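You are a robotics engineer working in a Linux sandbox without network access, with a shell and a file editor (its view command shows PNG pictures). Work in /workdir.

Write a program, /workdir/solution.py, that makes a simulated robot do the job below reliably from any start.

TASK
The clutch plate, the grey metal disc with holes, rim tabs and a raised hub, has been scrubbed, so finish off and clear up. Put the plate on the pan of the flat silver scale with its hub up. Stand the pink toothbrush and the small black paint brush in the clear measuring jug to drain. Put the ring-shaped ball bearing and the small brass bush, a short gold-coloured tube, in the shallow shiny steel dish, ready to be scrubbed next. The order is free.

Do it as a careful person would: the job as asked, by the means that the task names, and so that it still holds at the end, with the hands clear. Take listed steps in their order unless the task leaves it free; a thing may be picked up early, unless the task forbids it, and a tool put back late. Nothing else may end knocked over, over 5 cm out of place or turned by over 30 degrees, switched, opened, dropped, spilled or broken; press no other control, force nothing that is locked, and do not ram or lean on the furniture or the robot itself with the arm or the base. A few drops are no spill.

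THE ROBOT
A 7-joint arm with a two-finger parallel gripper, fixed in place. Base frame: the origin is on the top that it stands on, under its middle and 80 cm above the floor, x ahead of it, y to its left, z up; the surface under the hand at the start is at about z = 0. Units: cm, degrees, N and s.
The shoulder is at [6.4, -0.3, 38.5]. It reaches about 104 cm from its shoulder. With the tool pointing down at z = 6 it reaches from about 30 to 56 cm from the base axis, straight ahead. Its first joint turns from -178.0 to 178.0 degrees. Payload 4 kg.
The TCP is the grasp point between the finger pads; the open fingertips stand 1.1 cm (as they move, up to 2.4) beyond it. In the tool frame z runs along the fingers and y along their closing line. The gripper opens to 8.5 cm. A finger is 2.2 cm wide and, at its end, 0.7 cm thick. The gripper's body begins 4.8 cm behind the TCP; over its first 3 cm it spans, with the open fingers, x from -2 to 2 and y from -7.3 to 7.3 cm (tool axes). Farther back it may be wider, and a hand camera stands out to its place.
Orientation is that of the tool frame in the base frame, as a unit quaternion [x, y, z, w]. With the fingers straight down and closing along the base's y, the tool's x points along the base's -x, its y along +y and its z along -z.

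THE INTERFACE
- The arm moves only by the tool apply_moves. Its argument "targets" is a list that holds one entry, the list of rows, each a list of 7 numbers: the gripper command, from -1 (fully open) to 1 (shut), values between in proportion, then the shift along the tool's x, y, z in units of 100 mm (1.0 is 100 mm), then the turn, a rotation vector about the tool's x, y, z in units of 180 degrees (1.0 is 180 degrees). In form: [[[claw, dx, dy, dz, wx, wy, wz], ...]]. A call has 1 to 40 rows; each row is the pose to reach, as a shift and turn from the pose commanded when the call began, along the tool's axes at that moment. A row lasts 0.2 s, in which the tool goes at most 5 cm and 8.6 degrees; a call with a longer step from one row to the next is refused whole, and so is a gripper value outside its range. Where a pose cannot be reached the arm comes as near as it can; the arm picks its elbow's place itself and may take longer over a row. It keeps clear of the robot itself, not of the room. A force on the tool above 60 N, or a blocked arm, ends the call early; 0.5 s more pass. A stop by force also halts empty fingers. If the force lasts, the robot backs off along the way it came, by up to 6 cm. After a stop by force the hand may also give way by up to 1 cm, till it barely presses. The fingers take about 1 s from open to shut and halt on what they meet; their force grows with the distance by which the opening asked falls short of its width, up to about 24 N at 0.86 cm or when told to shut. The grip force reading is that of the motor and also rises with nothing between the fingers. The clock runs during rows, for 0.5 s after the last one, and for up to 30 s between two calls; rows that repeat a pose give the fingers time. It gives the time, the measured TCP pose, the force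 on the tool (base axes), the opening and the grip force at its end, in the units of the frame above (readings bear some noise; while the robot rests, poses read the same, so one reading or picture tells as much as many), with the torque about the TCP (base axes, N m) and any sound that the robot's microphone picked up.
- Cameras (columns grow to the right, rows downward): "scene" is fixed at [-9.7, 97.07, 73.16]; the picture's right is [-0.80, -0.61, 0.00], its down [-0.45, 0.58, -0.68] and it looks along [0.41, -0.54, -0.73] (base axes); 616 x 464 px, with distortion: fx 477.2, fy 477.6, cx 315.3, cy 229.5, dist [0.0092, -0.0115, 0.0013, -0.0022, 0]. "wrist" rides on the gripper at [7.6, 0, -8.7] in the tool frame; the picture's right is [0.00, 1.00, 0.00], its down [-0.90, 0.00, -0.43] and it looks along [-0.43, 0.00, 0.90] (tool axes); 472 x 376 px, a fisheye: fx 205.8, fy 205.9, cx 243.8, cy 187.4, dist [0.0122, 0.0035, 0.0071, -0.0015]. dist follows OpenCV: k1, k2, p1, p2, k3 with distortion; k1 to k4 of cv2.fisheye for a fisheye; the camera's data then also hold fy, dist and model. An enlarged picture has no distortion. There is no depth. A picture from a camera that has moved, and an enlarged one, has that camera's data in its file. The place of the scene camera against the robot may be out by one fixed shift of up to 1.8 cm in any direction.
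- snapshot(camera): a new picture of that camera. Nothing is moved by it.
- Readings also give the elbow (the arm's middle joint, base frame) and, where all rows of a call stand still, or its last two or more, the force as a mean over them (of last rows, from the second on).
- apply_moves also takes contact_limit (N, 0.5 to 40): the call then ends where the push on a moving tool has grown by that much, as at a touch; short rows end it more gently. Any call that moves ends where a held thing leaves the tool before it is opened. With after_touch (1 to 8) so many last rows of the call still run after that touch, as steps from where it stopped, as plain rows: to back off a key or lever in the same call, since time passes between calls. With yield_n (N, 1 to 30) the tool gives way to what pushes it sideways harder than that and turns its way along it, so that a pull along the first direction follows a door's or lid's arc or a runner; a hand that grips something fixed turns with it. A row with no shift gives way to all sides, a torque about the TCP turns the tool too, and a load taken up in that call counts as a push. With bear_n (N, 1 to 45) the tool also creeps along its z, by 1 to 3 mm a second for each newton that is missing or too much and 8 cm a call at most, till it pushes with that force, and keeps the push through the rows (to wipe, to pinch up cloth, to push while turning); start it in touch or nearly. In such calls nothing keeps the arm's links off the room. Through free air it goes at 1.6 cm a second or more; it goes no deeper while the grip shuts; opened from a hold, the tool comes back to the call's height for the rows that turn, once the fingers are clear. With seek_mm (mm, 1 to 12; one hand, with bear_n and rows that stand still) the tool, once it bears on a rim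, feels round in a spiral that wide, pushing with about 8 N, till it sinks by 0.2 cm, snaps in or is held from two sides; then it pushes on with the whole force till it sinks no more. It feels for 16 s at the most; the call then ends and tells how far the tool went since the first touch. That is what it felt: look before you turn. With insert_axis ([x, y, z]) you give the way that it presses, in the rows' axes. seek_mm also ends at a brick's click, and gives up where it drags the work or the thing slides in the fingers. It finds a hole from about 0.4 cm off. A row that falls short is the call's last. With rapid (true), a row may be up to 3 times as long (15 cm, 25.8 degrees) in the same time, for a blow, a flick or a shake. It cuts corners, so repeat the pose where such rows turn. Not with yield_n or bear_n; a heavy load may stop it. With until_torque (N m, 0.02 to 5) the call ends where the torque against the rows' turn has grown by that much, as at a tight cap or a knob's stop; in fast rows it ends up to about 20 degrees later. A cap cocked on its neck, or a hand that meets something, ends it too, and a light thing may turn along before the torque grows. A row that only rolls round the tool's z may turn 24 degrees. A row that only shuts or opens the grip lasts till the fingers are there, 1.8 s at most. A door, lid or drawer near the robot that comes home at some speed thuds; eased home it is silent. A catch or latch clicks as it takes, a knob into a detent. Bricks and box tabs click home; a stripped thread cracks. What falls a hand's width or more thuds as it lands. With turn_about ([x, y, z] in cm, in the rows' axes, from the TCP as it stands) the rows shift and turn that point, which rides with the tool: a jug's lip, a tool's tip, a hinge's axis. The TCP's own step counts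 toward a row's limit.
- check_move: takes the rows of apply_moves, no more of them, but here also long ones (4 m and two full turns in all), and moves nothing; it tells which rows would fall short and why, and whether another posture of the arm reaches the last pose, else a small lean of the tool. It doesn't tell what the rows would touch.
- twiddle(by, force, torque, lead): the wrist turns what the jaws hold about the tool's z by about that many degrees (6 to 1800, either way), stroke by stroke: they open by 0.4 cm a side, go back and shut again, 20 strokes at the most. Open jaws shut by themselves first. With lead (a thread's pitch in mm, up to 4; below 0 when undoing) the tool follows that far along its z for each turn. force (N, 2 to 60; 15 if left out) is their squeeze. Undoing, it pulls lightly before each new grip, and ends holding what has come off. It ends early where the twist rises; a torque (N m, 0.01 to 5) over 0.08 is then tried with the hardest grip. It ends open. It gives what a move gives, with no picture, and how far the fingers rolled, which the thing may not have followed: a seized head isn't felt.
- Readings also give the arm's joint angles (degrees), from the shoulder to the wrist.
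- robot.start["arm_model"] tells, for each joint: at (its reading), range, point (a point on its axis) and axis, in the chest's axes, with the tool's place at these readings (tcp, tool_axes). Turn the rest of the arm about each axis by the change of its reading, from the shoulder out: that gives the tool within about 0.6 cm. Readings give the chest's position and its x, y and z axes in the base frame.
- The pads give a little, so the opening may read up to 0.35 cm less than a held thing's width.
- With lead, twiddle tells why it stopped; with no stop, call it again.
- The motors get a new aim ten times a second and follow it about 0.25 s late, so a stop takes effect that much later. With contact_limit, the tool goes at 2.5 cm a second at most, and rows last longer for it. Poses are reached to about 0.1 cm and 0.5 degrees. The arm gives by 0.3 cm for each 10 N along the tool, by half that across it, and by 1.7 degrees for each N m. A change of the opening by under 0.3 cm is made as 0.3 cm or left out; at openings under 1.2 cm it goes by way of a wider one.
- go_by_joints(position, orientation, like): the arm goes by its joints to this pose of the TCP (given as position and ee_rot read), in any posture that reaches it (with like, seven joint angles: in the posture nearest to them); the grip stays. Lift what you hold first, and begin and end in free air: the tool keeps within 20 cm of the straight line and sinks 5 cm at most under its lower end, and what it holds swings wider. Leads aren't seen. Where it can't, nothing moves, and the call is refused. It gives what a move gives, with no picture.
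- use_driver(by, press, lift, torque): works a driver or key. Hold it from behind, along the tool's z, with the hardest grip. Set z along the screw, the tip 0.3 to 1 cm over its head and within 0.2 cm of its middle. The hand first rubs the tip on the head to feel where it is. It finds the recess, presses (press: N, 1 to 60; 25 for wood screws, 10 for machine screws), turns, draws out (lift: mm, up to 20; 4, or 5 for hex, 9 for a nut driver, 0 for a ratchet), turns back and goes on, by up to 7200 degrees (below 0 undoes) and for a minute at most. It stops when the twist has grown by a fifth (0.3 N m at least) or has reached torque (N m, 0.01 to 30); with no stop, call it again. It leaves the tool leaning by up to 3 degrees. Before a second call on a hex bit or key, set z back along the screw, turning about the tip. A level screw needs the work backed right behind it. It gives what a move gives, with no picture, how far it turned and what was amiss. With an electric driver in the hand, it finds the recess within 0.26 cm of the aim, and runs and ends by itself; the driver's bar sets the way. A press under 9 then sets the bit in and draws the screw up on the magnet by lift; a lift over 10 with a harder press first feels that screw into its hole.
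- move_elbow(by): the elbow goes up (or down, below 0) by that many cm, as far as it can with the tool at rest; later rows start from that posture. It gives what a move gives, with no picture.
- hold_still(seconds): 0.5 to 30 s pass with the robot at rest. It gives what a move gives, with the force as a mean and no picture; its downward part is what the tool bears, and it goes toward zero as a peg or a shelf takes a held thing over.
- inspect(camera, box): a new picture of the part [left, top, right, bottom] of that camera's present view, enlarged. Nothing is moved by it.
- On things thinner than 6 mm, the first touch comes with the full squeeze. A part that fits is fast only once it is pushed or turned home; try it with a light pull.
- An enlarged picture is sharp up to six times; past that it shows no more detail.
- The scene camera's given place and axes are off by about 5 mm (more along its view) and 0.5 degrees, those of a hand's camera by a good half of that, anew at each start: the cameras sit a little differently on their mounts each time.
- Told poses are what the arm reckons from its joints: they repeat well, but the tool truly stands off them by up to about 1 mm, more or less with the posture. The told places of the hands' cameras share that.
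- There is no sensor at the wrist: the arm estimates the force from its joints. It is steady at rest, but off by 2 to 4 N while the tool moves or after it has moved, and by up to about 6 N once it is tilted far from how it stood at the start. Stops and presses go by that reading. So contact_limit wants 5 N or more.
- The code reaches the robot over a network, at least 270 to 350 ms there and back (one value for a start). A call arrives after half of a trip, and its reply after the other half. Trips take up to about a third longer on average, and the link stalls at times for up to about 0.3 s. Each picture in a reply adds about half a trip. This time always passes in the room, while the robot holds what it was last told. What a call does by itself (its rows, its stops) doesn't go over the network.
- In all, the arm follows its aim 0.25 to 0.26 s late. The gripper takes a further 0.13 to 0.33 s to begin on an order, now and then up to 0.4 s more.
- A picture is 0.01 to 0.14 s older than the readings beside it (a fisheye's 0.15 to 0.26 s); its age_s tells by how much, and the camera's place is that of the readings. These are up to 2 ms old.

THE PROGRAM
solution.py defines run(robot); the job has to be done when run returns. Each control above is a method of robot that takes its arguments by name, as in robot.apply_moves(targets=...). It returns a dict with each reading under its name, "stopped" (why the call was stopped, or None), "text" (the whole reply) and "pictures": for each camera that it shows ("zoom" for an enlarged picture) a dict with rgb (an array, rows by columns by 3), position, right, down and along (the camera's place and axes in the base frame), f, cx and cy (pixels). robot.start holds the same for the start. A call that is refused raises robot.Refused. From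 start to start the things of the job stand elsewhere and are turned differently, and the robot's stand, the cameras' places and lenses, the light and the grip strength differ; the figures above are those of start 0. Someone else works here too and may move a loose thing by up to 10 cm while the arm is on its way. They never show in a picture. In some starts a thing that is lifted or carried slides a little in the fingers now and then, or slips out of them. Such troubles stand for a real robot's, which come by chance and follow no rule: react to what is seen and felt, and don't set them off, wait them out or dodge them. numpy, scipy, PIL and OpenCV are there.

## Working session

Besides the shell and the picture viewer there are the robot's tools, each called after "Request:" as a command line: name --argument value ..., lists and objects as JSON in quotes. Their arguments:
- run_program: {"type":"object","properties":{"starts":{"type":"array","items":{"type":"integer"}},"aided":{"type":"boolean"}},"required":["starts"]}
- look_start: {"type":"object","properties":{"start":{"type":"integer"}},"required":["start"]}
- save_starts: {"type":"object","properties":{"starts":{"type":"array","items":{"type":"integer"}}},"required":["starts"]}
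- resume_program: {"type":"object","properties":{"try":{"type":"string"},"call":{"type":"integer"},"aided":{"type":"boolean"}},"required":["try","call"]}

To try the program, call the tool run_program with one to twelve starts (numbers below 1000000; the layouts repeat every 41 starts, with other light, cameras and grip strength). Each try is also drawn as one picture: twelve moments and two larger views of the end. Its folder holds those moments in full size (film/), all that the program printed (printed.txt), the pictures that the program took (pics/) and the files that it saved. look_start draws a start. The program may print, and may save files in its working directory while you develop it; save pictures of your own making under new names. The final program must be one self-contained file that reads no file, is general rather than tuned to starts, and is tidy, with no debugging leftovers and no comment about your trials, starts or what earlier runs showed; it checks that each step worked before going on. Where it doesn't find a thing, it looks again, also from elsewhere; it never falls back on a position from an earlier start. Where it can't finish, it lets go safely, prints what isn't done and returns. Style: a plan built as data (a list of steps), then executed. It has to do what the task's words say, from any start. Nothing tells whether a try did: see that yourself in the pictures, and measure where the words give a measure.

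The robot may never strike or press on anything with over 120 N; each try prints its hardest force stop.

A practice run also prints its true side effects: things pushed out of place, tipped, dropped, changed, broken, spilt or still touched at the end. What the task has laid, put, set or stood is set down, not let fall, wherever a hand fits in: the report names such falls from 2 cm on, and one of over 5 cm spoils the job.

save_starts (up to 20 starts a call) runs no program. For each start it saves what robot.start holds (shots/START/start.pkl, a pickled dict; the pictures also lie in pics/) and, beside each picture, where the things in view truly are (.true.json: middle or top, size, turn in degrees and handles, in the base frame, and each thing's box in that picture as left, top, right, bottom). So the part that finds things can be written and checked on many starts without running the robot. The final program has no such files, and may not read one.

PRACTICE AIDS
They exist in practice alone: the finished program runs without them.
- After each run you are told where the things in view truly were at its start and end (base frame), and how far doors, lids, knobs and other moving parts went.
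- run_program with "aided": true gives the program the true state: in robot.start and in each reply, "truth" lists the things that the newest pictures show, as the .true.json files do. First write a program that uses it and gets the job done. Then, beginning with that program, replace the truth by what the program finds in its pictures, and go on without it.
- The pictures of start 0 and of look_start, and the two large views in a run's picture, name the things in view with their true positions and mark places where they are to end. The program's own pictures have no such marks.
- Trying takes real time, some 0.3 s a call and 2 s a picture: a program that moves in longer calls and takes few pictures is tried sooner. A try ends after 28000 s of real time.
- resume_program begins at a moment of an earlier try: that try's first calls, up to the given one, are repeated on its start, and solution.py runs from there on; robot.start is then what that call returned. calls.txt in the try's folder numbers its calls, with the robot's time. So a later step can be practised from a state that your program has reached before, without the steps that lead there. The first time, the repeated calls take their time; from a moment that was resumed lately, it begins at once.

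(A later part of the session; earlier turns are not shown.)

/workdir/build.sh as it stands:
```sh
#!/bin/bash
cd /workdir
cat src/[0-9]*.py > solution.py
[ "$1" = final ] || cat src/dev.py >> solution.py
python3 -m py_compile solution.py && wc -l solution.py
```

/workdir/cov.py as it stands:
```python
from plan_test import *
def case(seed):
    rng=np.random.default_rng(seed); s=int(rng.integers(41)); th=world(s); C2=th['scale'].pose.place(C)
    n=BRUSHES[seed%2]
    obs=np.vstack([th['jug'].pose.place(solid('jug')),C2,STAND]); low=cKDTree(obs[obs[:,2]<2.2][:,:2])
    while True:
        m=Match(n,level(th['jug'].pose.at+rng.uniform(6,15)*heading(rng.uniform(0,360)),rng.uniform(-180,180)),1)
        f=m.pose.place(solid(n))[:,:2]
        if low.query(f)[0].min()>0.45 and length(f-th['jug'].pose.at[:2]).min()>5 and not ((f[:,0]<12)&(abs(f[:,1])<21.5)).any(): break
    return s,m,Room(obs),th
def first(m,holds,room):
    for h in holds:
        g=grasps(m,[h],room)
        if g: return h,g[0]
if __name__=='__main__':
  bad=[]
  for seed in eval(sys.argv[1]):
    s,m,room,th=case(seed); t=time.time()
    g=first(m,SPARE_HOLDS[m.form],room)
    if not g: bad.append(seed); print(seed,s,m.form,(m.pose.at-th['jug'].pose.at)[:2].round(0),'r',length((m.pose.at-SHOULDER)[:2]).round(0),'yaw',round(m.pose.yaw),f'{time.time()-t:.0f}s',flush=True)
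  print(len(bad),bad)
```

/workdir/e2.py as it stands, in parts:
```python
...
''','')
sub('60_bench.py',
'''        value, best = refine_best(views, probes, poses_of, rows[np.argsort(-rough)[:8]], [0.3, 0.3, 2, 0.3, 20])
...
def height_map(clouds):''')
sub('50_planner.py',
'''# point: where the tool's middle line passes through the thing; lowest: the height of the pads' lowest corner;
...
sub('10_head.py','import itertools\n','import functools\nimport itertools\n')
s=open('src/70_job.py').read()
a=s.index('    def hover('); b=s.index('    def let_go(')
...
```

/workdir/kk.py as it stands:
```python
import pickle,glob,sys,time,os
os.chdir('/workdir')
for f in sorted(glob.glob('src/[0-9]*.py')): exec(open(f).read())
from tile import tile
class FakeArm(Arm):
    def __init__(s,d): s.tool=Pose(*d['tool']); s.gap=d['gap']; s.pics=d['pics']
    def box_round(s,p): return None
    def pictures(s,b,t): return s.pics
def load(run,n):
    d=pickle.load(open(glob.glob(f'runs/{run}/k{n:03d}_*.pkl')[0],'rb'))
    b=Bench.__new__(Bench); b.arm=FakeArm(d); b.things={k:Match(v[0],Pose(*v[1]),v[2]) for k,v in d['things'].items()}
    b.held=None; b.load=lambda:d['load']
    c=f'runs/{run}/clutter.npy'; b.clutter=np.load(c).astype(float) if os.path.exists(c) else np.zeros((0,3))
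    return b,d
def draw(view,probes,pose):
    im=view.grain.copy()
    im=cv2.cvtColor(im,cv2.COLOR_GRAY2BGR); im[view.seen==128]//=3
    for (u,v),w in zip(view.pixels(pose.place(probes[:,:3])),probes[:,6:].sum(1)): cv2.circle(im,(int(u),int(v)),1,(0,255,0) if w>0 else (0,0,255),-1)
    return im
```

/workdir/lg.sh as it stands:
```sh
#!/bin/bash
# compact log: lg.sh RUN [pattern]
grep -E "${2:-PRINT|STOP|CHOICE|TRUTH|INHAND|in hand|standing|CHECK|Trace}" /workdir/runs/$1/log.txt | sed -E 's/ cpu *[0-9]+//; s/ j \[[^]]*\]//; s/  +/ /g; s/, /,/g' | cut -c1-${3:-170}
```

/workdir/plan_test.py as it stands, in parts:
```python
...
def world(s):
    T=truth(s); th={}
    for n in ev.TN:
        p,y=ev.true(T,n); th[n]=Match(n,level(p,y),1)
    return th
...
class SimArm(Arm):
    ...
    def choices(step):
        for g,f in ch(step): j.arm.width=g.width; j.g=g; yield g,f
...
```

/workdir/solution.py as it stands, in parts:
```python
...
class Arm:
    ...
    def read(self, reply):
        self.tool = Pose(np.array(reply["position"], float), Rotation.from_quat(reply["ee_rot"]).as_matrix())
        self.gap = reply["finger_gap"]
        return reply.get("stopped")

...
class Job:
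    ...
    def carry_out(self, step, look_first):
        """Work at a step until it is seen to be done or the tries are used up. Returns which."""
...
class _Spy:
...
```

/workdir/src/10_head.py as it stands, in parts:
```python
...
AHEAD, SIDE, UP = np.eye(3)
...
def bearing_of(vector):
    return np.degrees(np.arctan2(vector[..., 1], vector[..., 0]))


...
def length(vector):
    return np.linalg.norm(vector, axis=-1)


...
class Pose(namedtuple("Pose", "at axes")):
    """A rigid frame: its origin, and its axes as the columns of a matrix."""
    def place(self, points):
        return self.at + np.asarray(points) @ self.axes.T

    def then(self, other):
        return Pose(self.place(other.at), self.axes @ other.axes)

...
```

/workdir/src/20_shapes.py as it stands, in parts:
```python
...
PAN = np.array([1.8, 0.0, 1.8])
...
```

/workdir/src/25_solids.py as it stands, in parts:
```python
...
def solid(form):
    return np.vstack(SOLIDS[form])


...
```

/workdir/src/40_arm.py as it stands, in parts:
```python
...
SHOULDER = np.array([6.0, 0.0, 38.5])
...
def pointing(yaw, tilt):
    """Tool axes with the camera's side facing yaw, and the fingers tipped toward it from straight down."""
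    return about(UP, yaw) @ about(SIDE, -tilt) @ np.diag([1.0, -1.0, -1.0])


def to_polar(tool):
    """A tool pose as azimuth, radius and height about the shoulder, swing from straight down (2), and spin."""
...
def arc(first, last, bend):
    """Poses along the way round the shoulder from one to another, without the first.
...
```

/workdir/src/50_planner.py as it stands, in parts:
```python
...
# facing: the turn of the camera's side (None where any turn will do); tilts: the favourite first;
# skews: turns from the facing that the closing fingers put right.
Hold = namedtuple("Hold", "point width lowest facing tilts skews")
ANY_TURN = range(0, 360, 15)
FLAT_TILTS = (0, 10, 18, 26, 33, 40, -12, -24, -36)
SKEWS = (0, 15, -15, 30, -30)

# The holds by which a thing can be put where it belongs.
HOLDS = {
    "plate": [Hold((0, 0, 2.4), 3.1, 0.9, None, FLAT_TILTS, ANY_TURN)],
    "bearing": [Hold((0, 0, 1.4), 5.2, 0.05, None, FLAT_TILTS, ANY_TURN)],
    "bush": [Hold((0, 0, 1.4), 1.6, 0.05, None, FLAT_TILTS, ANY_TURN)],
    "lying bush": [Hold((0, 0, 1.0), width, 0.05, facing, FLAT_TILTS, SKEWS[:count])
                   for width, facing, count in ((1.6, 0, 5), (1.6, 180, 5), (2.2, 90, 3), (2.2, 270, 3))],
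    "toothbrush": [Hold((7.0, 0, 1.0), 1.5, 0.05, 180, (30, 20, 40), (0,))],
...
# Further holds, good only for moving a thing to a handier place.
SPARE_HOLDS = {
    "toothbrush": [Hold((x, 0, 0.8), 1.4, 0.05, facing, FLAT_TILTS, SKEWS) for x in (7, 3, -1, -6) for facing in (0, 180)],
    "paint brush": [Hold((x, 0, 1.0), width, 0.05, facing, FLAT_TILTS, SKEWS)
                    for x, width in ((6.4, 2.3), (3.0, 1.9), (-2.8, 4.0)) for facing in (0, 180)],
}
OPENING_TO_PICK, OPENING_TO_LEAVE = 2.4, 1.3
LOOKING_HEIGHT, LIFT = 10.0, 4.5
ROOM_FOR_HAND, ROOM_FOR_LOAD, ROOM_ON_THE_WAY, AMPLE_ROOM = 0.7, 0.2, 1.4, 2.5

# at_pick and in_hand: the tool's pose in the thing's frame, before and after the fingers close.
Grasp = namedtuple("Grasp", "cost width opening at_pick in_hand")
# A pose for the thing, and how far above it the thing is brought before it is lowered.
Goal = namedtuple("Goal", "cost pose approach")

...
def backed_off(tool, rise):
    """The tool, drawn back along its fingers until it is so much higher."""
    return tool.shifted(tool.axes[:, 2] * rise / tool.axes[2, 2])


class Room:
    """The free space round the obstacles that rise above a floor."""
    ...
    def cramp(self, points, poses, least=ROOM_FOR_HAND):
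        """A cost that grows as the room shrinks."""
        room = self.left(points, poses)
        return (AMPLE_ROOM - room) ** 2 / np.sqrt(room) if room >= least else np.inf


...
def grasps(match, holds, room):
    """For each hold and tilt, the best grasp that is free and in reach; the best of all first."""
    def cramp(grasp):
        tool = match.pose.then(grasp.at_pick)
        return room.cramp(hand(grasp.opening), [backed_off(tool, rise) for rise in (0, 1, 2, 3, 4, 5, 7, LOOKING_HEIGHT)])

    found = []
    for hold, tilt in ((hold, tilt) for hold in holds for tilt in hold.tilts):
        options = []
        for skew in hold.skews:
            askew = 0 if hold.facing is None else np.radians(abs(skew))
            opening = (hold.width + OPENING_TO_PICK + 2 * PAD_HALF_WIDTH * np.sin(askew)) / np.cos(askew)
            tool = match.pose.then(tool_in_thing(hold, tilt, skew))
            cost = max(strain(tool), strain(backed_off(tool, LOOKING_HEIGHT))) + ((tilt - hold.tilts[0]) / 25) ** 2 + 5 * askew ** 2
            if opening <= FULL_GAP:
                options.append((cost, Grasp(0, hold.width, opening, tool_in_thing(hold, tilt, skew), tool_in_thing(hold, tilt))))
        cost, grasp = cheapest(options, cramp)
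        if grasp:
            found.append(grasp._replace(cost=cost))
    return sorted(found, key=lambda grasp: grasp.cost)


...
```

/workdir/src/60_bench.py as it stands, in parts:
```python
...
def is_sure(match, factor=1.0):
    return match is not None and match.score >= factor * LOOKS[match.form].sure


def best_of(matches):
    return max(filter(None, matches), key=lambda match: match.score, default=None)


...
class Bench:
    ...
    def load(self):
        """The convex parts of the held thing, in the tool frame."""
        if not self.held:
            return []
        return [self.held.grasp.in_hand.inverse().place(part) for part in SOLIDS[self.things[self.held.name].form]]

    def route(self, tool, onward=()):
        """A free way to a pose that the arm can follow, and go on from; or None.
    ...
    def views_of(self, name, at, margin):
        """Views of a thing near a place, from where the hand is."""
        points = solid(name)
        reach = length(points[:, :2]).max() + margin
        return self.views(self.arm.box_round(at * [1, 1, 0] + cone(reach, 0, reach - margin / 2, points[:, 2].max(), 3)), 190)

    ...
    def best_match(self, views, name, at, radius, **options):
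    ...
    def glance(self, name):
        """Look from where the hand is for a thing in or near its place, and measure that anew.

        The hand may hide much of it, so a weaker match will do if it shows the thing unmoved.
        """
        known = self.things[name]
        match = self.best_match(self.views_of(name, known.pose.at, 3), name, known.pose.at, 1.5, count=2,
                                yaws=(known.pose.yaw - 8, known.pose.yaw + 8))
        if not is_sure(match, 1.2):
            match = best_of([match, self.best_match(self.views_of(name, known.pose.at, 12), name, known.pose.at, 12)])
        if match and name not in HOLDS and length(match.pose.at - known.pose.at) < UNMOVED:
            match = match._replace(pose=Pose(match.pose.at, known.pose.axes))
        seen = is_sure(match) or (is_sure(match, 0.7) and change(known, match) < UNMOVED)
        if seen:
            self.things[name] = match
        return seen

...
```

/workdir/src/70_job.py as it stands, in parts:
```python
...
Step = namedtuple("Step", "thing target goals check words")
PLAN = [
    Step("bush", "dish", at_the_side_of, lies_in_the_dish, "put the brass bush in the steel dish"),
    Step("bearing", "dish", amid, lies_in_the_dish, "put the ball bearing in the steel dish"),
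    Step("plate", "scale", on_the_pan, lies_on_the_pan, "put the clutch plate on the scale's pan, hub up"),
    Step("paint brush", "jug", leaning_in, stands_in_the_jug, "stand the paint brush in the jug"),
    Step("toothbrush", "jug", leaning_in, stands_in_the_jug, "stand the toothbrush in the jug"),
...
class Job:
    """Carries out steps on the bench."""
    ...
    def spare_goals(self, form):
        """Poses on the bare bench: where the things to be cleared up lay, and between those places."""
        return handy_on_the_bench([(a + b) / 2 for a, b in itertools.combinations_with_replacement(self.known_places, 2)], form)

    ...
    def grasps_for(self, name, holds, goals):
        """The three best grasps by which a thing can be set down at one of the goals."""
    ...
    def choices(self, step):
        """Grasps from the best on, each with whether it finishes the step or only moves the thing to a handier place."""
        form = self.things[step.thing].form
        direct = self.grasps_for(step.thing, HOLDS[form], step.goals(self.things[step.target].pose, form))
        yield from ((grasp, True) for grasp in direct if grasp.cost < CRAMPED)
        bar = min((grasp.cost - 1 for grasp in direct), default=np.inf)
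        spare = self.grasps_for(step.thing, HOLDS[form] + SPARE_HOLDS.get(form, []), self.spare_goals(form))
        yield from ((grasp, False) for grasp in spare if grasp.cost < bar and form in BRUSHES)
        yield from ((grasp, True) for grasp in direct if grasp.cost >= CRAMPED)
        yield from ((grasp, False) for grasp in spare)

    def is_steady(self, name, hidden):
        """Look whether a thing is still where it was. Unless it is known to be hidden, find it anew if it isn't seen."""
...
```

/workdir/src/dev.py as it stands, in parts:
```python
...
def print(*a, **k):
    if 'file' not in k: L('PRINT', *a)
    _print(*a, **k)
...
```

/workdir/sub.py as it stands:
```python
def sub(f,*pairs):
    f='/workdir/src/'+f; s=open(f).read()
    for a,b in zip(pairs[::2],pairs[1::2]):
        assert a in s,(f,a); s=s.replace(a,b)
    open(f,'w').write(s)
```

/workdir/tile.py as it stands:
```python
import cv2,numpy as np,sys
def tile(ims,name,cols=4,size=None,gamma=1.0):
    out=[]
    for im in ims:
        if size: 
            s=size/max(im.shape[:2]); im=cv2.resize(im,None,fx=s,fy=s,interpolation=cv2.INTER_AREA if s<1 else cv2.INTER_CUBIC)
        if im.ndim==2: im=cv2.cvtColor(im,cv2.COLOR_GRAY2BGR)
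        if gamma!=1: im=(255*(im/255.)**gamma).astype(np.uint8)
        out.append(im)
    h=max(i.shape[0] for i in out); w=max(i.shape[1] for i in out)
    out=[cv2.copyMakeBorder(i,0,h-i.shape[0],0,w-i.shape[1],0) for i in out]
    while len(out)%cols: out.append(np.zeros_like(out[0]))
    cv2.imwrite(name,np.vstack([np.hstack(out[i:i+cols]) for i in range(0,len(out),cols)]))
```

```bash
cd /workdir && cat > cov2.py <<'E'
from cov import *
import kk
G=grasps.__globals__
cases=[]
for seed in range(300):
    s,m,room,th=case(seed)
    if not first(m,SPARE_HOLDS[m.form],room): cases.append((seed,m,room))
print(len(cases),[c[0] for c in cases],flush=True)
def holds(form,tilts,xs):
    return [Hold((x,0,0.9),w,0.05,f,tilts,SKEWS) for x,w in xs[form] for f in (0,180)]
ENDS={'paint brush':[(-7.3,4.1),(7.6,2.1)],'toothbrush':[(-8.3,1.4),(8.3,1.5)]}
ALL={'paint brush':[(-7.3,4.1),(7.6,2.1),(-5,4.1),(-2.8,4),(3,1.9),(5.5,2.2)],'toothbrush':[(x,1.4) for x in (-8.3,8.3,-6,-3.5,-1,2,6)]}
for name,tilts,xs,op,rm in (('ends',FLAT_TILTS,ENDS,2.4,.7),('ends+tilt',FLAT_TILTS+(48,-48),ENDS,2.4,.7),('ends narrow',FLAT_TILTS,ENDS,1.3,.7),('all tilt narrow',FLAT_TILTS+(48,-48),ALL,1.3,.7),('ends close',FLAT_TILTS,ENDS,2.4,.25)):
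    G['OPENING_TO_PICK']=op; Room.cramp.__defaults__=(rm,)
    bad=[seed for seed,m,room in cases if not first(m,holds(m.form,tilts,xs),room)]
    print(name,len(bad),[(s,int(length((m.pose.at-SHOULDER)[:2]))) for s,m,_ in cases if s in bad],flush=True)
E
time timeout 560 python3 cov2.py
```

```text
31 [5, 11, 12, 13, 21, 24, 65, 67, 90, 93, 115, 131, 163, 181, 183, 193, 195, 197, 198, 201, 209, 219, 220, 235, 239, 243, 245, 249, 257, 260, 261]
ends 17 [(5, 14), (13, 26), (21, 30), (90, 17), (115, 19), (181, 10), (183, 32), (197, 20), (201, 17), (209, 18), (219, 28), (220, 25), (243, 12), (245, 13), (249, 36), (257, 26), (260, 30)]
ends+tilt 16 [(5, 14), (13, 26), (21, 30), (90, 17), (181, 10), (183, 32), (197, 20), (201, 17), (209, 18), (219, 28), (220, 25), (243, 12), (245, 13), (249, 36), (257, 26), (260, 30)]
ends narrow 14 [(5, 14), (21, 30), (90, 17), (115, 19), (181, 10), (197, 20), (201, 17), (219, 28), (220, 25), (243, 12), (245, 13), (249, 36), (257, 26), (260, 30)]
all tilt narrow 7 [(5, 14), (21, 30), (90, 17), (197, 20), (201, 17), (220, 25), (245, 13)]
ends close 9 [(5, 14), (21, 30), (90, 17), (181, 10), (197, 20), (201, 17), (243, 12), (245, 13), (257, 26)]
real	1m52.079s
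user	1m52.035s
sys	0m0.200s
```

```bash
cd /workdir && python3 - <<'E'
from sub import sub
sub('50_planner.py',
'''# skews: turns from the facing that the closing fingers put right.
Hold = namedtuple("Hold", "point width lowest facing tilts skews")
''','''# skews: turns from the facing that the closing fingers put right; play: how much wider the fingers open for it.
Hold = namedtuple("Hold", "point width lowest facing tilts skews play", defaults=[2.4])
''',
'''SKEWS = (0, 15, -15, 30, -30)

''','''SKEWS = (0, 15, -15, 30, -30)


def across_brush(height, *places):
    """Holds across a lying brush, either way round, at places given as (x, width)."""
    return [Hold((x, 0, height), width, 0.05, facing, FLAT_TILTS, SKEWS) for x, width in places for facing in (0, 180)]


''',
'''SPARE_HOLDS = {
    "toothbrush": [Hold((x, 0, 0.8), 1.4, 0.05, facing, FLAT_TILTS, SKEWS) for x in (7, 3, -1, -6) for facing in (0, 180)],
    "paint brush": [Hold((x, 0, 1.0), width, 0.05, facing, FLAT_TILTS, SKEWS)
                    for x, width in ((6.4, 2.3), (3.0, 1.9), (-2.8, 4.0)) for facing in (0, 180)],
}
OPENING_TO_PICK, OPENING_TO_LEAVE = 2.4, 1.3
''','''SPARE_HOLDS = {
    "toothbrush": across_brush(0.8, (7, 1.4), (3, 1.4), (-1, 1.4), (-6, 1.4)),
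    "paint brush": across_brush(1.0, (6.4, 2.3), (3, 1.9), (-2.8, 4)),
}
END_HOLDS = {
    "toothbrush": across_brush(0.8, (8.3, 1.4), (-8.3, 1.4)),
    "paint brush": across_brush(1.0, (7.5, 2.1), (-5, 4), (-7.3, 4)),
}
# The last resort, for a thing in a tight corner.
TIGHT_HOLDS = {form: [hold._replace(tilts=(*FLAT_TILTS, 48, -48), play=1.3)
                      for hold in SPARE_HOLDS.get(form, holds) + END_HOLDS.get(form, [])] for form, holds in HOLDS.items()}
OPENING_TO_LEAVE = 1.3
''',
'''(hold.width + OPENING_TO_PICK + 2''','''(hold.width + hold.play + 2''')
sub('70_job.py',
'''        yield from ((grasp, False) for grasp in spare)
''','''        yield from ((grasp, False) for grasp in spare)
        yield from ((grasp, False) for grasp in self.grasps_for(step.thing, TIGHT_HOLDS[form], self.spare_goals(form)))
''')
E
cat > e10.py <<'E'
from plan_test import *
b,d=load('030_start72',47)
j=Job.__new__(Job); j.bench=b; j.things=b.things; j.arm=b.arm=SimArm(); j.arm.tool=Pose(*d['tool']); j.blocked=[]; del b.load
j.known_places=[np.array(p+[0.]) for p in ([36.3,48.2],[44.1,31.9],[62.9,38.8],[18.5,55.6],[26.3,41.6])]
print(b.things['paint brush'].pose.at,b.things['jug'].pose.at)
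t=time.time()
for g,f in j.choices(PLAN[3]):
    tool=b.things['paint brush'].pose.then(g.at_pick)
    print(f,round(g.cost,2),g.at_pick.at.round(1),g.opening,to_polar(tool).round(0),bool(b.route(backed_off(tool,10),[tool])),round(time.time()-t))
E
python3 e10.py; grep -n -E "^(25[0-6]) " runs/030_start72/calls.txt
```

```text
[22.60331853 20.94494437  0.        ] [29.01871038 17.46368902  0.        ]
False 2.25 [-8.  -0.2  2.6] 6.087169947219155 [54. 35.  3. -9. 22. 22.] True 9
False 3.49 [-5.7 -0.2  2.6] 6.087169947219155 [54. 32.  3. -9. 22. 23.] True 9
False 2.08 [-8.5  0.   2.6] 5.3 [54. 35.  3. -5. 36.  7.] True 9
250:250 465.2 s hold_still
251:251 467.5 s apply_moves
252:252 468.9 s apply_moves
253:253 471.6 s apply_moves
254:254 472.0 s check_move
255:255 476.2 s apply_moves
256:256 476.6 s inspect
```

```bash
cd /workdir && ./build.sh && cat >> solution.py <<'E'

def run(robot):
    job = Job(_Spy(robot)); print([job.carry_out(step, False) for step in PLAN[3:4]])
E
```

```text
1414 solution.py
```

Request:
resume_program --try "030_start72" --call 253 --aided true

```text
start 72: the program ran to its end; ended at 825 s after 175 calls; force stops 0; side effects: none; picture: runs/031_start72/film.png
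truly, at the start (base frame, cm): clutch plate middle [36.3, 48.2, 1.7], turned -84.0 degrees; parts scale pan top [44.8, 70.0, 1.8], turned -90.0 degrees; toothbrush middle [44.1, 31.9, 0.7], turned 125.0 degrees; measuring jug middle [29.0, 16.5, 7.3], turned -90.0 degrees; oil brush middle [62.9, 38.8, 0.7], turned -62.0 degrees; ball bearing middle [18.5, 55.6, 0.8], turned -27.0 degrees; bolt dish middle [19.0, 68.8, 2.1], turned 97.0 degrees; brass bush middle [26.3, 41.6, 1.1], turned 105.0 degrees
truly, at the end (base frame, cm): clutch plate middle [44.8, 69.9, 3.5], turned -84.0 degrees; parts scale pan top [44.8, 70.0, 1.8], turned -90.0 degrees; toothbrush middle [44.1, 31.9, 0.7], turned 125.0 degrees; measuring jug middle [29.7, 15.8, 7.3], turned -96.0 degrees; oil brush middle [31.5, 14.9, 8.8], turned 120.0 degrees; ball bearing middle [19.2, 70.9, 2.2], turned -11.0 degrees; bolt dish middle [19.0, 68.8, 2.1], turned 97.0 degrees; brass bush middle [18.5, 65.2, 2.5], turned 178.0 degrees
truly, parts that move: parts scale tare button slides from 0 (shut) to 2 (open) mm: -0 at the start, -0 to -0 on the way, -0 at the end
[True]
```

```bash
cd /workdir; ./build.sh; ./lg.sh 031_start72 "." 150 | awk '/survey/{f=1} f' | grep -v "route to" | head -52
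```

```text
1414 solution.py
[ 98 650s] survey (['dish','bush','bearing','scale','plate','jug','paint brush','toothbrush'],) clutter 15639
[ 98 650s] dish 0.90 at [19.0,68.4,0.0] yaw 0 | err [-0.03,-0.4] yaw -97 z 2.1 tilt 0
[ 98 650s] bush 0.94 at [18.6,65.0,1.4] yaw 0 | err [0.07,-0.19] yaw -178 z 2.5 tilt 0
[ 98 650s] bearing 0.91 at [19.3,70.6,1.4] yaw 0 | err [0.09,-0.27] yaw 11 z 2.2 tilt 0
[ 98 650s] scale 0.76 at [43.1,69.7,0.0] yaw 0 | err [0.06,-0.3] yaw 0 z 1.8 tilt None
[ 98 650s] plate 0.68 at [44.8,69.7,1.8] yaw 0 | err [-0.04,-0.17] yaw 84 z 3.5 tilt 0
[ 98 650s] jug 0.56 at [29.0,17.5,0.0] yaw -94 | err [-0.18,-0.25] yaw -1 z 7.3 tilt 0
[ 98 650s] paint brush 0.57 at [22.6,21.0,0.0] yaw -119 | err [-0.32,-0.42] yaw 0 z 0.7 tilt 0
[ 98 650s] toothbrush 0.96 at [43.8,31.8,0.0] yaw 125 | err [-0.33,-0.06] yaw -0 z 0.7 tilt 3
[ 98 650s] CHOICE paint brush STAGING cost 2.11 tilt -24 at [-8.0,-0.2,2.6] width 4
[100 669s] move 14 [27.4,32.4,12.6] gap 8.53 0N Fz 0.1 
[101 669s] match 8 r 1.5 paint brush 0.54 at [22.9,20.7,0.0] yaw -119 | err [0.03,-0.67] yaw -0 z 0.7 tilt 0
[102 672s] move 4 [27.4,32.4,12.6] gap 6.12 0N Fz 0.5 
[103 673s] move 4 [27.1,29.7,7.2] gap 6.12 0N Fz 0.4 
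[105 673s] match 9 r 1.5 paint brush 0.43 at [22.9,20.7,0.0] yaw -119 | err [0.03,-0.72] yaw -0 z 0.7 tilt 0
[109 673s] match 10 r 12 paint brush 0.48 at [22.9,20.7,0.0] yaw -120 | err [0.03,-0.67] yaw -1 z 0.7 tilt 0
[110 682s] move 8cl [26.9,28.7,4.7] gap 6.12 0N Fz 1.1 
[111 685s] move 11cl [26.7,27.8,2.6] gap 6.12 0N Fz 1.2 
[111 685s] TRUTH moved measuring jug [29.1,16.2,7.3] -> [29.6,15.8,7.3] yaw -93.0 -96.0 tilt 0
[111 685s] TRUTH moved oil brush [22.9,21.4,0.7] -> [24.0,20.7,1.0] yaw 61.0 69.0 tilt 4
[112 687s] move 4 [26.7,27.9,2.7] gap 4.16 38N Fz 3.9 
[113 689s] move 6 [27.2,29.6,7.1] gap 4.12 35N Fz -0.3 INHAND [-0.41,-0.72,0.24] tilt 4/0
[115 694s] move 17 [21.1,54.0,5.1] gap 4.12 36N Fz -0.4 INHAND [-0.38,-0.74,0.27] tilt 4/0
[116 698s] move 13cl [21.0,53.8,2.7] gap 4.12 36N Fz 2.9 INHAND [-0.42,-0.79,0.25] tilt 4/0
[117 700s] move 4 [21.0,53.8,2.5] gap 5.48 0N Fz -0.4 INHAND [-0.44,-0.56,0.19] tilt 0/0
[118 702s] move 7 [21.0,53.8,10.8] gap 5.48 0N Fz -0.3 
[119 705s] move 4 [21.0,53.8,10.8] gap 8.48 0N Fz -0.3 
[119 705s] CHOICE paint brush final cost 0.57 tilt 20 at [7.0,-0.0,2.8] width 2.3
[121 715s] move 11 [21.0,35.1,12.7] gap 8.48 0N Fz 0.7 
[123 715s] match 11 r 1.5 paint brush 0.76 at [20.5,45.9,0.0] yaw -94 | err [0.09,-0.35] yaw 0 z 0.7 tilt 0
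[124 719s] move 4 [21.0,35.2,12.7] gap 4.67 0N Fz 0.9 
[125 720s] move 4 [19.9,37.1,7.2] gap 4.67 0N Fz 1.9 
[129 720s] match 12 r 1.5 paint brush 0.81 at [20.6,45.9,0.0] yaw -94 | err [0.19,-0.35] yaw 0 z 0.7 tilt 0
[130 725s] move 8cl [20.0,38.1,4.8] gap 4.67 0N Fz 1.1 
[131 728s] move 11cl [20.1,38.8,2.8] gap 4.67 0N Fz 0.5 
[132 731s] move 4 [20.1,38.8,2.8] gap 2.48 38N Fz 1.2 
[133 733s] move 6 [19.9,37.2,7.3] gap 2.48 38N Fz -0.7 INHAND [-0.31,-0.09,-0.02] tilt 0/0
[135 733s] in hand 13 ([0.0,0.13,0.0],[-0.0,0.0,1.5])
[137 751s] move 23 [28.8,16.6,35.6] gap 2.48 37N Fz 0.3 INHAND [-0.34,-0.2,-0.03] tilt 77/77
[139 751s] match 14 r 1.5 jug 0.31 at [30.0,16.8,0.0] yaw -100 | err [0.14,-0.52] yaw -4 z 7.3 tilt 0
[141 751s] match 15 r 12 jug 0.49 at [29.9,16.8,0.0] yaw 78 | err [0.06,-0.49] yaw 174 z 7.3 tilt 0
[143 768s] move 13 [30.4,16.2,35.7] gap 2.48 37N Fz -0.9 INHAND [-0.36,-0.23,-0.08] tilt 77/77
[145 768s] match 16 r 1.5 jug 0.15 at [30.1,17.5,0.0] yaw 83 | err [0.21,0.18] yaw 179 z 7.3 tilt 0
[147 768s] match 17 r 12 jug 0.43 at [30.1,16.9,0.0] yaw -94 | err [0.24,-0.39] yaw 2 z 7.3 tilt 0
[149 768s] in hand 18 ([0.0,-0.0,0.0],[0.0,0.0,0.0])
[150 779s] move 3 [30.5,16.2,35.7] gap 2.48 38N Fz -1.1 INHAND [-0.34,-0.23,-0.07] tilt 77/77
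[152 779s] match 19 r 1.5 jug 0.18 at [30.3,17.0,0.0] yaw 78 | err [0.41,-0.27] yaw 174 z 7.3 tilt 0
[154 779s] match 20 r 12 jug 0.45 at [30.1,16.9,0.0] yaw -94 | err [0.24,-0.39] yaw 2 z 7.3 tilt 0
[155 790s] move 20cl [30.6,16.2,26.9] gap 2.48 38N Fz -0.9 INHAND [-0.36,-0.18,-0.01] tilt 77/77
[156 794s] move 19cl [30.6,16.2,18.7] gap 2.48 38N Fz -0.5 INHAND [-0.35,-0.13,-0.05] tilt 78/77
[157 798s] move 11cl [30.6,16.3,16.7] gap 2.48 38N Fz 4.7 INHAND [-0.28,-0.21,-0.01] tilt 77/77
[158 800s] move 4 [30.6,16.2,16.7] gap 3.76 0N Fz 0.1 INHAND [-0.32,-0.18,-1.21] tilt 70/77
```

```bash
cd /workdir && python3 - <<'E'
from sub import sub
sub('60_bench.py',
'''        known = self.things[name]
        match = self.best_match(self.views_of(name, known.pose.at, 3), name, known.pose.at, 1.5, count=2,
                                yaws=(known.pose.yaw - 8, known.pose.yaw + 8))
        if not is_sure(match, 1.2):
            match = best_of([match, self.best_match(self.views_of(name, known.pose.at, 12), name, known.pose.at, 12)])
''','''        def within(radius, turn):
            at, yaw = known.pose.at, known.pose.yaw
            return self.best_match(self.views_of(name, at, max(radius, 3)), name, at, radius, yaws=(yaw - turn, yaw + turn))

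        known = self.things[name]
        match = within(1.5, 8)
        if not is_sure(match, 1.2):
            match = best_of([match, within(12, 180 if name in HOLDS else 30)])
''')
E
cat > e11.py <<'E'
from plan_test import *
tot=Counter()
for s in range(41):
    th=world(s)
    for a,tgt in (('bush','dish'),('bearing','dish'),('plate','scale')):
        A=th[a].pose.at; B=th[tgt].pose.at if tgt=='dish' else th[tgt].pose.place(PAN)*[1,1,0]
        way=np.array([p.at for p in arc(Pose(A+10*UP,pointing(bearing_of(A-SHOULDER),0)),Pose(B+10*UP,pointing(bearing_of(B-SHOULDER),0)),0)])
        way=np.vstack([np.linspace(p,q,4)[1:] for p,q in zip(np.vstack([A,way]),way)])[:,:2]
        r=solid(a)[:,1].max()
        for o in ('bush','bearing','plate','scale','toothbrush','paint brush','dish'):
            if o in (a,tgt): continue
            pts=th[o].pose.place(solid(o))[:,:2]
            d=cKDTree(pts).query(way)[0]
            tot[a,o]+=(d<0.7*r+0.4).mean()/41
for k,v in tot.items():
    if v>0: print(k,round(v,3))
E
python3 e11.py
```

```text
('bush', 'bearing') 0.029
('bush', 'plate') 0.018
('bush', 'scale') 0.0
('bush', 'toothbrush') 0.003
('bearing', 'bush') 0.013
('bearing', 'plate') 0.013
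```

```bash
cd /workdir && python3 - <<'E'
from sub import sub
l='''    Step("plate", "scale", on_the_pan, lies_on_the_pan, "put the clutch plate on the scale's pan, hub up"),
'''
sub('70_job.py',l,'','PLAN = [\n','PLAN = [\n'+l)
E
./build.sh
```

```text
1417 solution.py
```

Request:
run_program --starts '[107,108,109,110,111,112,113]' --aided true

```text
start 107: the program ran to its end; ended at 613 s after 348 calls; force stops 0; side effects: none; picture: runs/032_start107/film.png
truly, at the start (base frame, cm): clutch plate middle [34.3, 51.8, 1.7], turned -77.0 degrees; parts scale pan top [44.8, 70.0, 1.8], turned -90.0 degrees; toothbrush middle [44.1, 31.9, 0.7], turned 125.0 degrees; measuring jug middle [29.0, 16.5, 7.3], turned -90.0 degrees; oil brush middle [61.2, 61.5, 0.7], turned 81.0 degrees; ball bearing middle [21.4, 54.3, 0.8], turned 139.0 degrees; bolt dish middle [18.5, 77.3, 2.1], turned -164.0 degrees; brass bush middle [35.7, 38.9, 1.1], turned 12.0 degrees; parts scale tare button middle [34.4, 64.5, 1.9], slid to -0.0 (shut 0.0, open 0.2)
truly, at the end (base frame, cm): clutch plate middle [44.4, 69.9, 3.5], turned -78.0 degrees; parts scale pan top [44.8, 70.0, 1.8], turned -90.0 degrees; toothbrush middle [29.2, 17.0, 8.6], turned -134.0 degrees; measuring jug middle [29.0, 16.5, 7.3], turned -90.0 degrees; oil brush middle [29.2, 15.7, 8.6], turned 91.0 degrees; ball bearing middle [18.2, 78.4, 2.2], turned 156.0 degrees; bolt dish middle [18.5, 77.3, 2.1], turned -164.0 degrees; brass bush middle [17.7, 73.7, 2.5], turned 88.0 degrees
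truly, parts that move: parts scale tare button slides from 0 (shut) to 2 (open) mm: -0 at the start, -0 to -0 on the way, -0 at the end
Setback: the fingers missed the paint brush.
Done: put the clutch plate on the scale's pan, hub up
Done: put the brass bush in the steel dish
Done: put the ball bearing in the steel dish
Done: stand the paint brush in the jug
Done: stand the toothbrush in the jug

start 108: the program ran to its end; ended at 619 s after 345 calls; force stops 0; side effects: none; picture: runs/032_start108/film.png
truly, at the start (base frame, cm): clutch plate middle [68.5, 3.9, 1.7], turned 106.0 degrees; parts scale pan top [81.2, 17.8, 1.8], turned -135.0 degrees; toothbrush middle [53.7, -8.6, 0.7], turned 80.0 degrees; measuring jug middle [32.2, -8.8, 7.3], turned -135.0 degrees; oil brush middle [66.4, -19.4, 0.7], turned 83.0 degrees; ball bearing middle [59.5, 19.0, 0.8], turned 135.0 degrees; bolt dish middle [69.1, 41.5, 2.1], turned 141.0 degrees; brass bush middle [38.0, 10.0, 1.1], turned -83.0 degrees; parts scale tare button middle [69.9, 21.3, 1.9], slid to -0.0 (shut 0.0, open 0.2)
truly, at the end (base frame, cm): clutch plate middle [81.0, 17.7, 3.5], turned 121.0 degrees; parts scale pan top [81.2, 17.8, 1.8], turned -135.0 degrees; toothbrush middle [36.1, -5.2, 9.4], turned 53.0 degrees; measuring jug middle [32.2, -8.8, 7.3], turned -135.0 degrees; oil brush middle [31.1, -9.5, 8.7], turned 31.0 degrees; ball bearing middle [70.2, 42.0, 2.2], turned 149.0 degrees; bolt dish middle [69.1, 41.5, 2.1], turned 141.0 degrees; brass bush middle [66.1, 39.3, 2.5], turned -9.0 degrees
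truly, parts that move: parts scale tare button slides from 0 (shut) to 2 (open) mm: -0 at the start, -0 to -0 on the way, -0 at the end
Done: put the clutch plate on the scale's pan, hub up
Done: put the brass bush in the steel dish
Done: put the ball bearing in the steel dish
Done: stand the paint brush in the jug
Done: stand the toothbrush in the jug

start 109: the program ran to its end; ended at 705 s after 373 calls; force stops 0; side effects: none; picture: runs/032_start109/film.png
truly, at the start (base frame, cm): clutch plate middle [61.7, -5.8, 1.7], turned 56.0 degrees; parts scale pan top [74.1, 10.7, 1.8], turned -135.0 degrees; toothbrush middle [46.6, -15.7, 0.7], turned 80.0 degrees; measuring jug middle [29.5, -9.7, 7.3], turned -114.0 degrees; oil brush middle [73.6, -16.6, 0.7], turned -102.0 degrees; ball bearing middle [47.0, 12.9, 0.8], turned -94.0 degrees; bolt dish middle [55.4, 28.5, 2.1], turned 77.0 degrees; brass bush middle [40.0, 15.9, 1.1], turned -177.0 degrees
truly, at the end (base frame, cm): clutch plate middle [74.0, 10.7, 3.5], turned 71.0 degrees; parts scale pan top [74.1, 10.7, 1.8], turned -135.0 degrees; toothbrush middle [28.5, -8.2, 8.6], turned 110.0 degrees; measuring jug middle [29.5, -9.7, 7.3], turned -114.0 degrees; oil brush middle [30.1, -5.6, 8.7], turned -86.0 degrees; ball bearing middle [56.6, 29.0, 2.2], turned -80.0 degrees; bolt dish middle [55.4, 28.5, 2.1], turned 77.0 degrees; brass bush middle [52.2, 26.5, 2.5], turned -160.0 degrees
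truly, parts that move: parts scale tare button slides from 0 (shut) to 2 (open) mm: -0 at the start, -0 to -0 on the way, -0 at the end
Setback: the fingers missed the paint brush.
Setback: the arm stopped short (stopped in row 5: the held thing left the tool; the commanded pose is now the measured one).
Done: put the clutch plate on the scale's pan, hub up
Done: put the brass bush in the steel dish
Done: put the ball bearing in the steel dish
Done: stand the paint brush in the jug
Done: stand the toothbrush in the jug

start 110: the program ran to its end; ended at 556 s after 302 calls; force stops 0; side effects: none; picture: runs/032_start110/film.png
truly, at the start (base frame, cm): clutch plate middle [43.4, 42.2, 1.7], turned -178.0 degrees; parts scale pan top [44.8, 60.0, 1.8], turned -90.0 degrees; toothbrush middle [44.1, 21.9, 0.7], turned 125.0 degrees; measuring jug middle [29.0, 6.5, 7.3], turned -90.0 degrees; oil brush middle [66.6, 42.9, 0.7], turned 78.0 degrees; ball bearing middle [18.6, 40.6, 0.8], turned -17.0 degrees; bolt dish middle [17.9, 56.4, 2.1], turned 114.0 degrees; brass bush middle [31.5, 42.9, 1.1], turned -117.0 degrees
truly, at the end (base frame, cm): clutch plate middle [44.5, 60.1, 3.5], turned -162.0 degrees; parts scale pan top [44.8, 60.0, 1.8], turned -90.0 degrees; toothbrush middle [28.5, 8.6, 8.5], turned 136.0 degrees; measuring jug middle [29.0, 6.5, 7.3], turned -90.0 degrees; oil brush middle [27.3, 5.7, 8.8], turned 62.0 degrees; ball bearing middle [17.7, 58.4, 2.2], turned -2.0 degrees; bolt dish middle [17.9, 56.4, 2.1], turned 114.0 degrees; brass bush middle [17.0, 53.1, 2.5], turned -104.0 degrees
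truly, parts that move: parts scale tare button slides from 0 (shut) to 2 (open) mm: -0 at the start, -0 to -0 on the way, -0 at the end
Done: put the clutch plate on the scale's pan, hub up
Done: put the brass bush in the steel dish
Done: put the ball bearing in the steel dish
Done: stand the paint brush in the jug
Done: stand the toothbrush in the jug

start 111: the program ran to its end; ended at 659 s after 361 calls; force stops 0; side effects: none; picture: runs/032_start111/film.png
truly, at the start (base frame, cm): clutch plate middle [42.2, 45.7, 1.7], turned -100.0 degrees; parts scale pan top [44.8, 65.0, 1.8], turned -90.0 degrees; toothbrush middle [44.1, 26.9, 0.7], turned 125.0 degrees; measuring jug middle [29.0, 11.5, 7.3], turned -90.0 degrees; oil brush middle [65.4, 36.5, 0.7], turned 113.0 degrees; ball bearing middle [27.5, 53.6, 0.8], turned -99.0 degrees; bolt dish middle [16.3, 68.5, 2.1], turned -87.0 degrees; brass bush middle [18.2, 27.8, 1.1], turned 37.0 degrees
truly, at the end (base frame, cm): clutch plate middle [44.7, 65.0, 3.5], turned -85.0 degrees; parts scale pan top [44.8, 65.0, 1.8], turned -90.0 degrees; toothbrush middle [28.4, 12.9, 8.6], turned -167.0 degrees; measuring jug middle [29.0, 11.5, 7.3], turned -90.0 degrees; oil brush middle [27.4, 10.7, 8.8], turned 59.0 degrees; ball bearing middle [17.2, 70.2, 2.2], turned -40.0 degrees; bolt dish middle [16.3, 68.5, 2.1], turned -87.0 degrees; brass bush middle [15.7, 65.1, 2.5], turned 53.0 degrees
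truly, parts that move: parts scale tare button slides from 0 (shut) to 2 (open) mm: -0 at the start, -0 to -0 on the way, -0 at the end
Done: put the clutch plate on the scale's pan, hub up
Done: put the brass bush in the steel dish
Done: put the ball bearing in the steel dish
Done: stand the paint brush in the jug
Done: stand the toothbrush in the jug

start 112: the program ran to its end; ended at 741 s after 419 calls; force stops 0; side effects: none; picture: runs/032_start112/film.png
truly, at the start (base frame, cm): clutch plate middle [53.9, -9.6, 1.7], turned -164.0 degrees; parts scale pan top [67.0, 3.7, 1.8], turned -135.0 degrees; toothbrush middle [39.6, -22.7, 0.7], turned 80.0 degrees; measuring jug middle [18.1, -23.0, 7.3], turned -135.0 degrees; oil brush middle [55.4, -32.6, 0.7], turned -161.0 degrees; ball bearing middle [42.1, 0.4, 0.8], turned -158.0 degrees; bolt dish middle [52.5, 26.3, 2.1], turned 57.0 degrees; brass bush middle [38.5, -4.9, 1.1], turned -3.0 degrees; parts scale tare button middle [55.8, 7.1, 1.9], slid to -0.0 (shut 0.0, open 0.2); parts scale middle [65.8, 4.9, 0.9], turned -135.0 degrees
truly, at the end (base frame, cm): clutch plate middle [67.0, 3.8, 3.5], turned -150.0 degrees; parts scale pan top [67.0, 3.7, 1.8], turned -135.0 degrees; toothbrush middle [20.4, -21.6, 8.3], turned 54.0 degrees; measuring jug middle [18.1, -22.9, 7.3], turned -135.0 degrees; oil brush middle [19.2, -19.2, 8.7], turned -90.0 degrees; ball bearing middle [54.1, 27.3, 2.2], turned -128.0 degrees; bolt dish middle [52.5, 26.3, 2.1], turned 57.0 degrees; brass bush middle [49.4, 24.6, 2.5], turned -17.0 degrees
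truly, parts that move: parts scale tare button slides from 0 (shut) to 2 (open) mm: -0 at the start, -0 to -0 on the way, -0 at the end
Setback: the arm stopped short (stopped in row 12: the held thing left the tool; the commanded pose is now the measured one).
Setback: the arm stopped short (stopped in row 4: the held thing left the tool; the commanded pose is now the measured one).
Setback: the arm stopped short (stopped in row 4: the held thing left the tool; the commanded pose is now the measured one).
Setback: the arm stopped short (stopped in row 5: the held thing left the tool; the commanded pose is now the measured one).
Done: put the clutch plate on the scale's pan, hub up
Done: put the brass bush in the steel dish
Done: put the ball bearing in the steel dish
Done: stand the paint brush in the jug
Done: stand the toothbrush in the jug

start 113: the program ran to its end; ended at 689 s after 411 calls; force stops 0; side effects: none; picture: runs/032_start113/film.png
truly, at the start (base frame, cm): clutch plate middle [36.3, 48.2, 1.7], turned -84.0 degrees; parts scale pan top [44.8, 70.0, 1.8], turned -90.0 degrees; toothbrush middle [44.1, 31.9, 0.7], turned 125.0 degrees; measuring jug middle [29.0, 16.5, 7.3], turned -90.0 degrees; oil brush middle [62.9, 38.8, 0.7], turned -62.0 degrees; ball bearing middle [18.5, 55.6, 0.8], turned -27.0 degrees; bolt dish middle [19.0, 68.8, 2.1], turned 97.0 degrees; brass bush middle [26.3, 41.6, 1.1], turned 105.0 degrees
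truly, at the end (base frame, cm): clutch plate middle [45.2, 70.1, 3.5], turned -84.0 degrees; parts scale pan top [44.8, 70.0, 1.8], turned -90.0 degrees; toothbrush middle [28.0, 21.2, 9.6], turned 122.0 degrees; measuring jug middle [29.0, 16.5, 7.3], turned -90.0 degrees; oil brush middle [29.1, 15.3, 8.7], turned 91.0 degrees; ball bearing middle [18.9, 70.7, 2.2], turned -12.0 degrees; bolt dish middle [19.0, 68.8, 2.1], turned 97.0 degrees; brass bush middle [18.6, 65.6, 2.5], turned 119.0 degrees
truly, parts that move: parts scale tare button slides from 0 (shut) to 2 (open) mm: -0 at the start, -0 to -0 on the way, -0 at the end
Done: put the clutch plate on the scale's pan, hub up
Done: put the brass bush in the steel dish
Done: put the ball bearing in the steel dish
Done: stand the paint brush in the jug
Done: stand the toothbrush in the jug
```

```bash
cd /workdir; for r in 032_start107 032_start109; do echo == $r; ./lg.sh $r "." 150 | grep -v "route to" | grep -B11 -A1 "missed"; done
```

```text
== 032_start107
[201 345s] move 19 [58.6,48.3,12.8] gap 8.5 0N Fz -1.4 
[202 345s] match 27 r 1.5 paint brush 0.69 at [60.9,61.3,0.0] yaw -99 | err [-0.33,-0.22] yaw -0 z 0.7 tilt 0
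[203 348s] move 4 [58.6,48.3,12.8] gap 4.72 0N Fz -1.4 
[204 350s] move 4 [59.3,51.4,7.2] gap 4.72 0N Fz 0.5 
[208 350s] match 28 r 1.5 paint brush 0.70 at [60.9,61.3,0.0] yaw -99 | err [-0.33,-0.25] yaw 0 z 0.7 tilt 0
[208 350s] TRUTH moved oil brush [61.2,61.5,0.7] -> [66.6,60.4,0.7] yaw 81.0 78.0 tilt 0
[209 355s] move 8cl [59.5,52.8,4.8] gap 4.72 0N Fz -0.8 
[210 358s] move 12cl [59.6,54.0,2.8] gap 4.72 0N Fz 0.4 
[211 360s] move 4 [59.6,54.0,2.8] gap 0.0 33N Fz 0.2 
[212 363s] move 4 [59.6,54.0,2.8] gap 4.76 0N Fz 0.3 
[213 364s] move 4 [59.3,51.4,7.2] gap 4.76 0N Fz -1.3 
[213 364s] PRINT Setback: the fingers missed the paint brush.
[215 368s] move 4 [59.3,51.4,7.2] gap 6.05 0N Fz -1.4 
== 032_start109
[198 351s] CHOICE paint brush STAGING cost 0.69 tilt 0 at [-2.8,0.0,2.4] width 4
[200 364s] move 23 [73.0,-19.3,12.4] gap 8.48 0N Fz -1.8 
[202 364s] match 26 r 1.5 paint brush 0.60 at [73.5,-16.6,0.0] yaw 78 | err [-0.08,0.03] yaw -0 z 0.7 tilt 0
[203 368s] move 4 [73.0,-19.3,12.4] gap 7.28 0N Fz -1.7 
[204 370s] move 4 [72.9,-19.3,6.9] gap 7.28 0N Fz -0.4 
[208 370s] match 27 r 1.5 paint brush 0.67 at [73.5,-16.6,0.0] yaw 78 | err [-0.06,0.01] yaw 0 z 0.7 tilt 0
[209 375s] move 7cl [72.9,-19.3,4.4] gap 7.28 0N Fz 1.2 
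[210 378s] move 11cl [73.0,-19.3,2.4] gap 7.28 0N Fz -0.4 
[211 380s] move 4 [73.0,-19.3,2.4] gap 4.64 31N Fz -0.3 
[212 383s] move 4 [73.0,-19.3,2.4] gap 7.28 0N Fz -0.5 
[213 384s] move 4 [72.9,-19.3,6.8] gap 7.32 0N Fz -1.7 
[213 384s] PRINT Setback: the fingers missed the paint brush.
[215 388s] move 4 [72.9,-19.3,6.9] gap 8.48 0N Fz -1.6 
```

```bash
cd /workdir && ./build.sh final && awk '{ if (length($0) > 124) print FNR": "length($0)": "$0 }' solution.py; python3 - <<'E'
import ast,re
src=open('/workdir/solution.py').read(); t=ast.parse(src)
names=[]
for n in ast.walk(t):
    if isinstance(n,(ast.FunctionDef,ast.ClassDef)): names.append(n.name)
for n in t.body:
    if isinstance(n,ast.Assign):
        for x in n.targets: names+= [e.id for e in ast.walk(x) if isinstance(e,ast.Name)]
    if isinstance(n,(ast.Import,ast.ImportFrom)): names+=[a.asname or a.name for a in n.names]
print('unused:',[n for n in set(names) if len(re.findall(r'\b'+n+r'\b',src))<2])
E
```

```text
1321 solution.py
179: 133:     "paint brush": [block(-8.8, -1.3, -2.05, 2.05, 0, 1.3), block(-1.3, 0.6, -1.5, 1.5, 0, 1.3), block(0.6, 8.8, -1.1, 1.1, 0, 1.3)],
206: 134: WRIST_AND_CAMERA = np.vstack([cone(4.3, -9.7, 4.3, -25, 2), cone(6.5, -25, 6.5, -37, 2.5), block(-5.3, -3.3, -2, 2, -12.1, -8.3, 1.5),
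518: 133:             last = min(turn, turn - 2 * turn / max(length(turn), 1e-9), key=lambda same: length(same - last) + (length(same) > 1.99))
568: 126:         return within_reach(Pose(SHOULDER * [1, 1, 0] + radius * heading(azimuth) + height * UP - axes @ self.mount.at, axes))
688: 132:             cost = max(strain(tool), strain(backed_off(tool, LOOKING_HEIGHT))) + ((tilt - hold.tilts[0]) / 25) ** 2 + 5 * askew ** 2
690: 129:                 options.append((cost, Grasp(0, hold.width, opening, tool_in_thing(hold, tilt, skew), tool_in_thing(hold, tilt))))
715: 125:     return cheapest(options, lambda goal: room.cramp(fingers, [goal.pose.raised(up).then(grasp.in_hand) for up in range(6)]))
762: 132:     feet = [radius * heading(turn) for radius, step in ((0.8, 90), (1.6, 30), (2.4, 20), (3.1, 20)) for turn in range(0, 360, step)]
884: 133:         blockers += [match.pose.place(part) for name, match in self.things.items() if name in ignored for part in SOLIDS[match.form]]
891: 126:         return self.views(self.arm.box_round(at * [1, 1, 0] + cone(reach, 0, reach - margin / 2, points[:, 2].max(), 3)), 190)
999: 133:         self.clutter = columns(heights, np.vstack([STAND] + [match.pose.place(solid(match.form)) for match in self.things.values()]))
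1039: 126:         scores = score(views, LOOKS[name].probes, origins, axes) - np.minimum(np.abs(rows), 25) @ [0.07, 0.05, 0, 0.005, 0.01]
1069: 126:                 views += bench.views(bench.arm.box_round(jug.place(cone(6, 0, 9, 20, 3))), 190, {"toothbrush"} - {step.thing})
1108: 128:         return handy_on_the_bench([(a + b) / 2 for a, b in itertools.combinations_with_replacement(self.known_places, 2)], form)
1181: 126:             tool = (pose if LOOKS[planned.form].symmetry == 360 else Pose(pose.at, planned.pose.axes)).then(choice[0].at_pick)
unused: []
```

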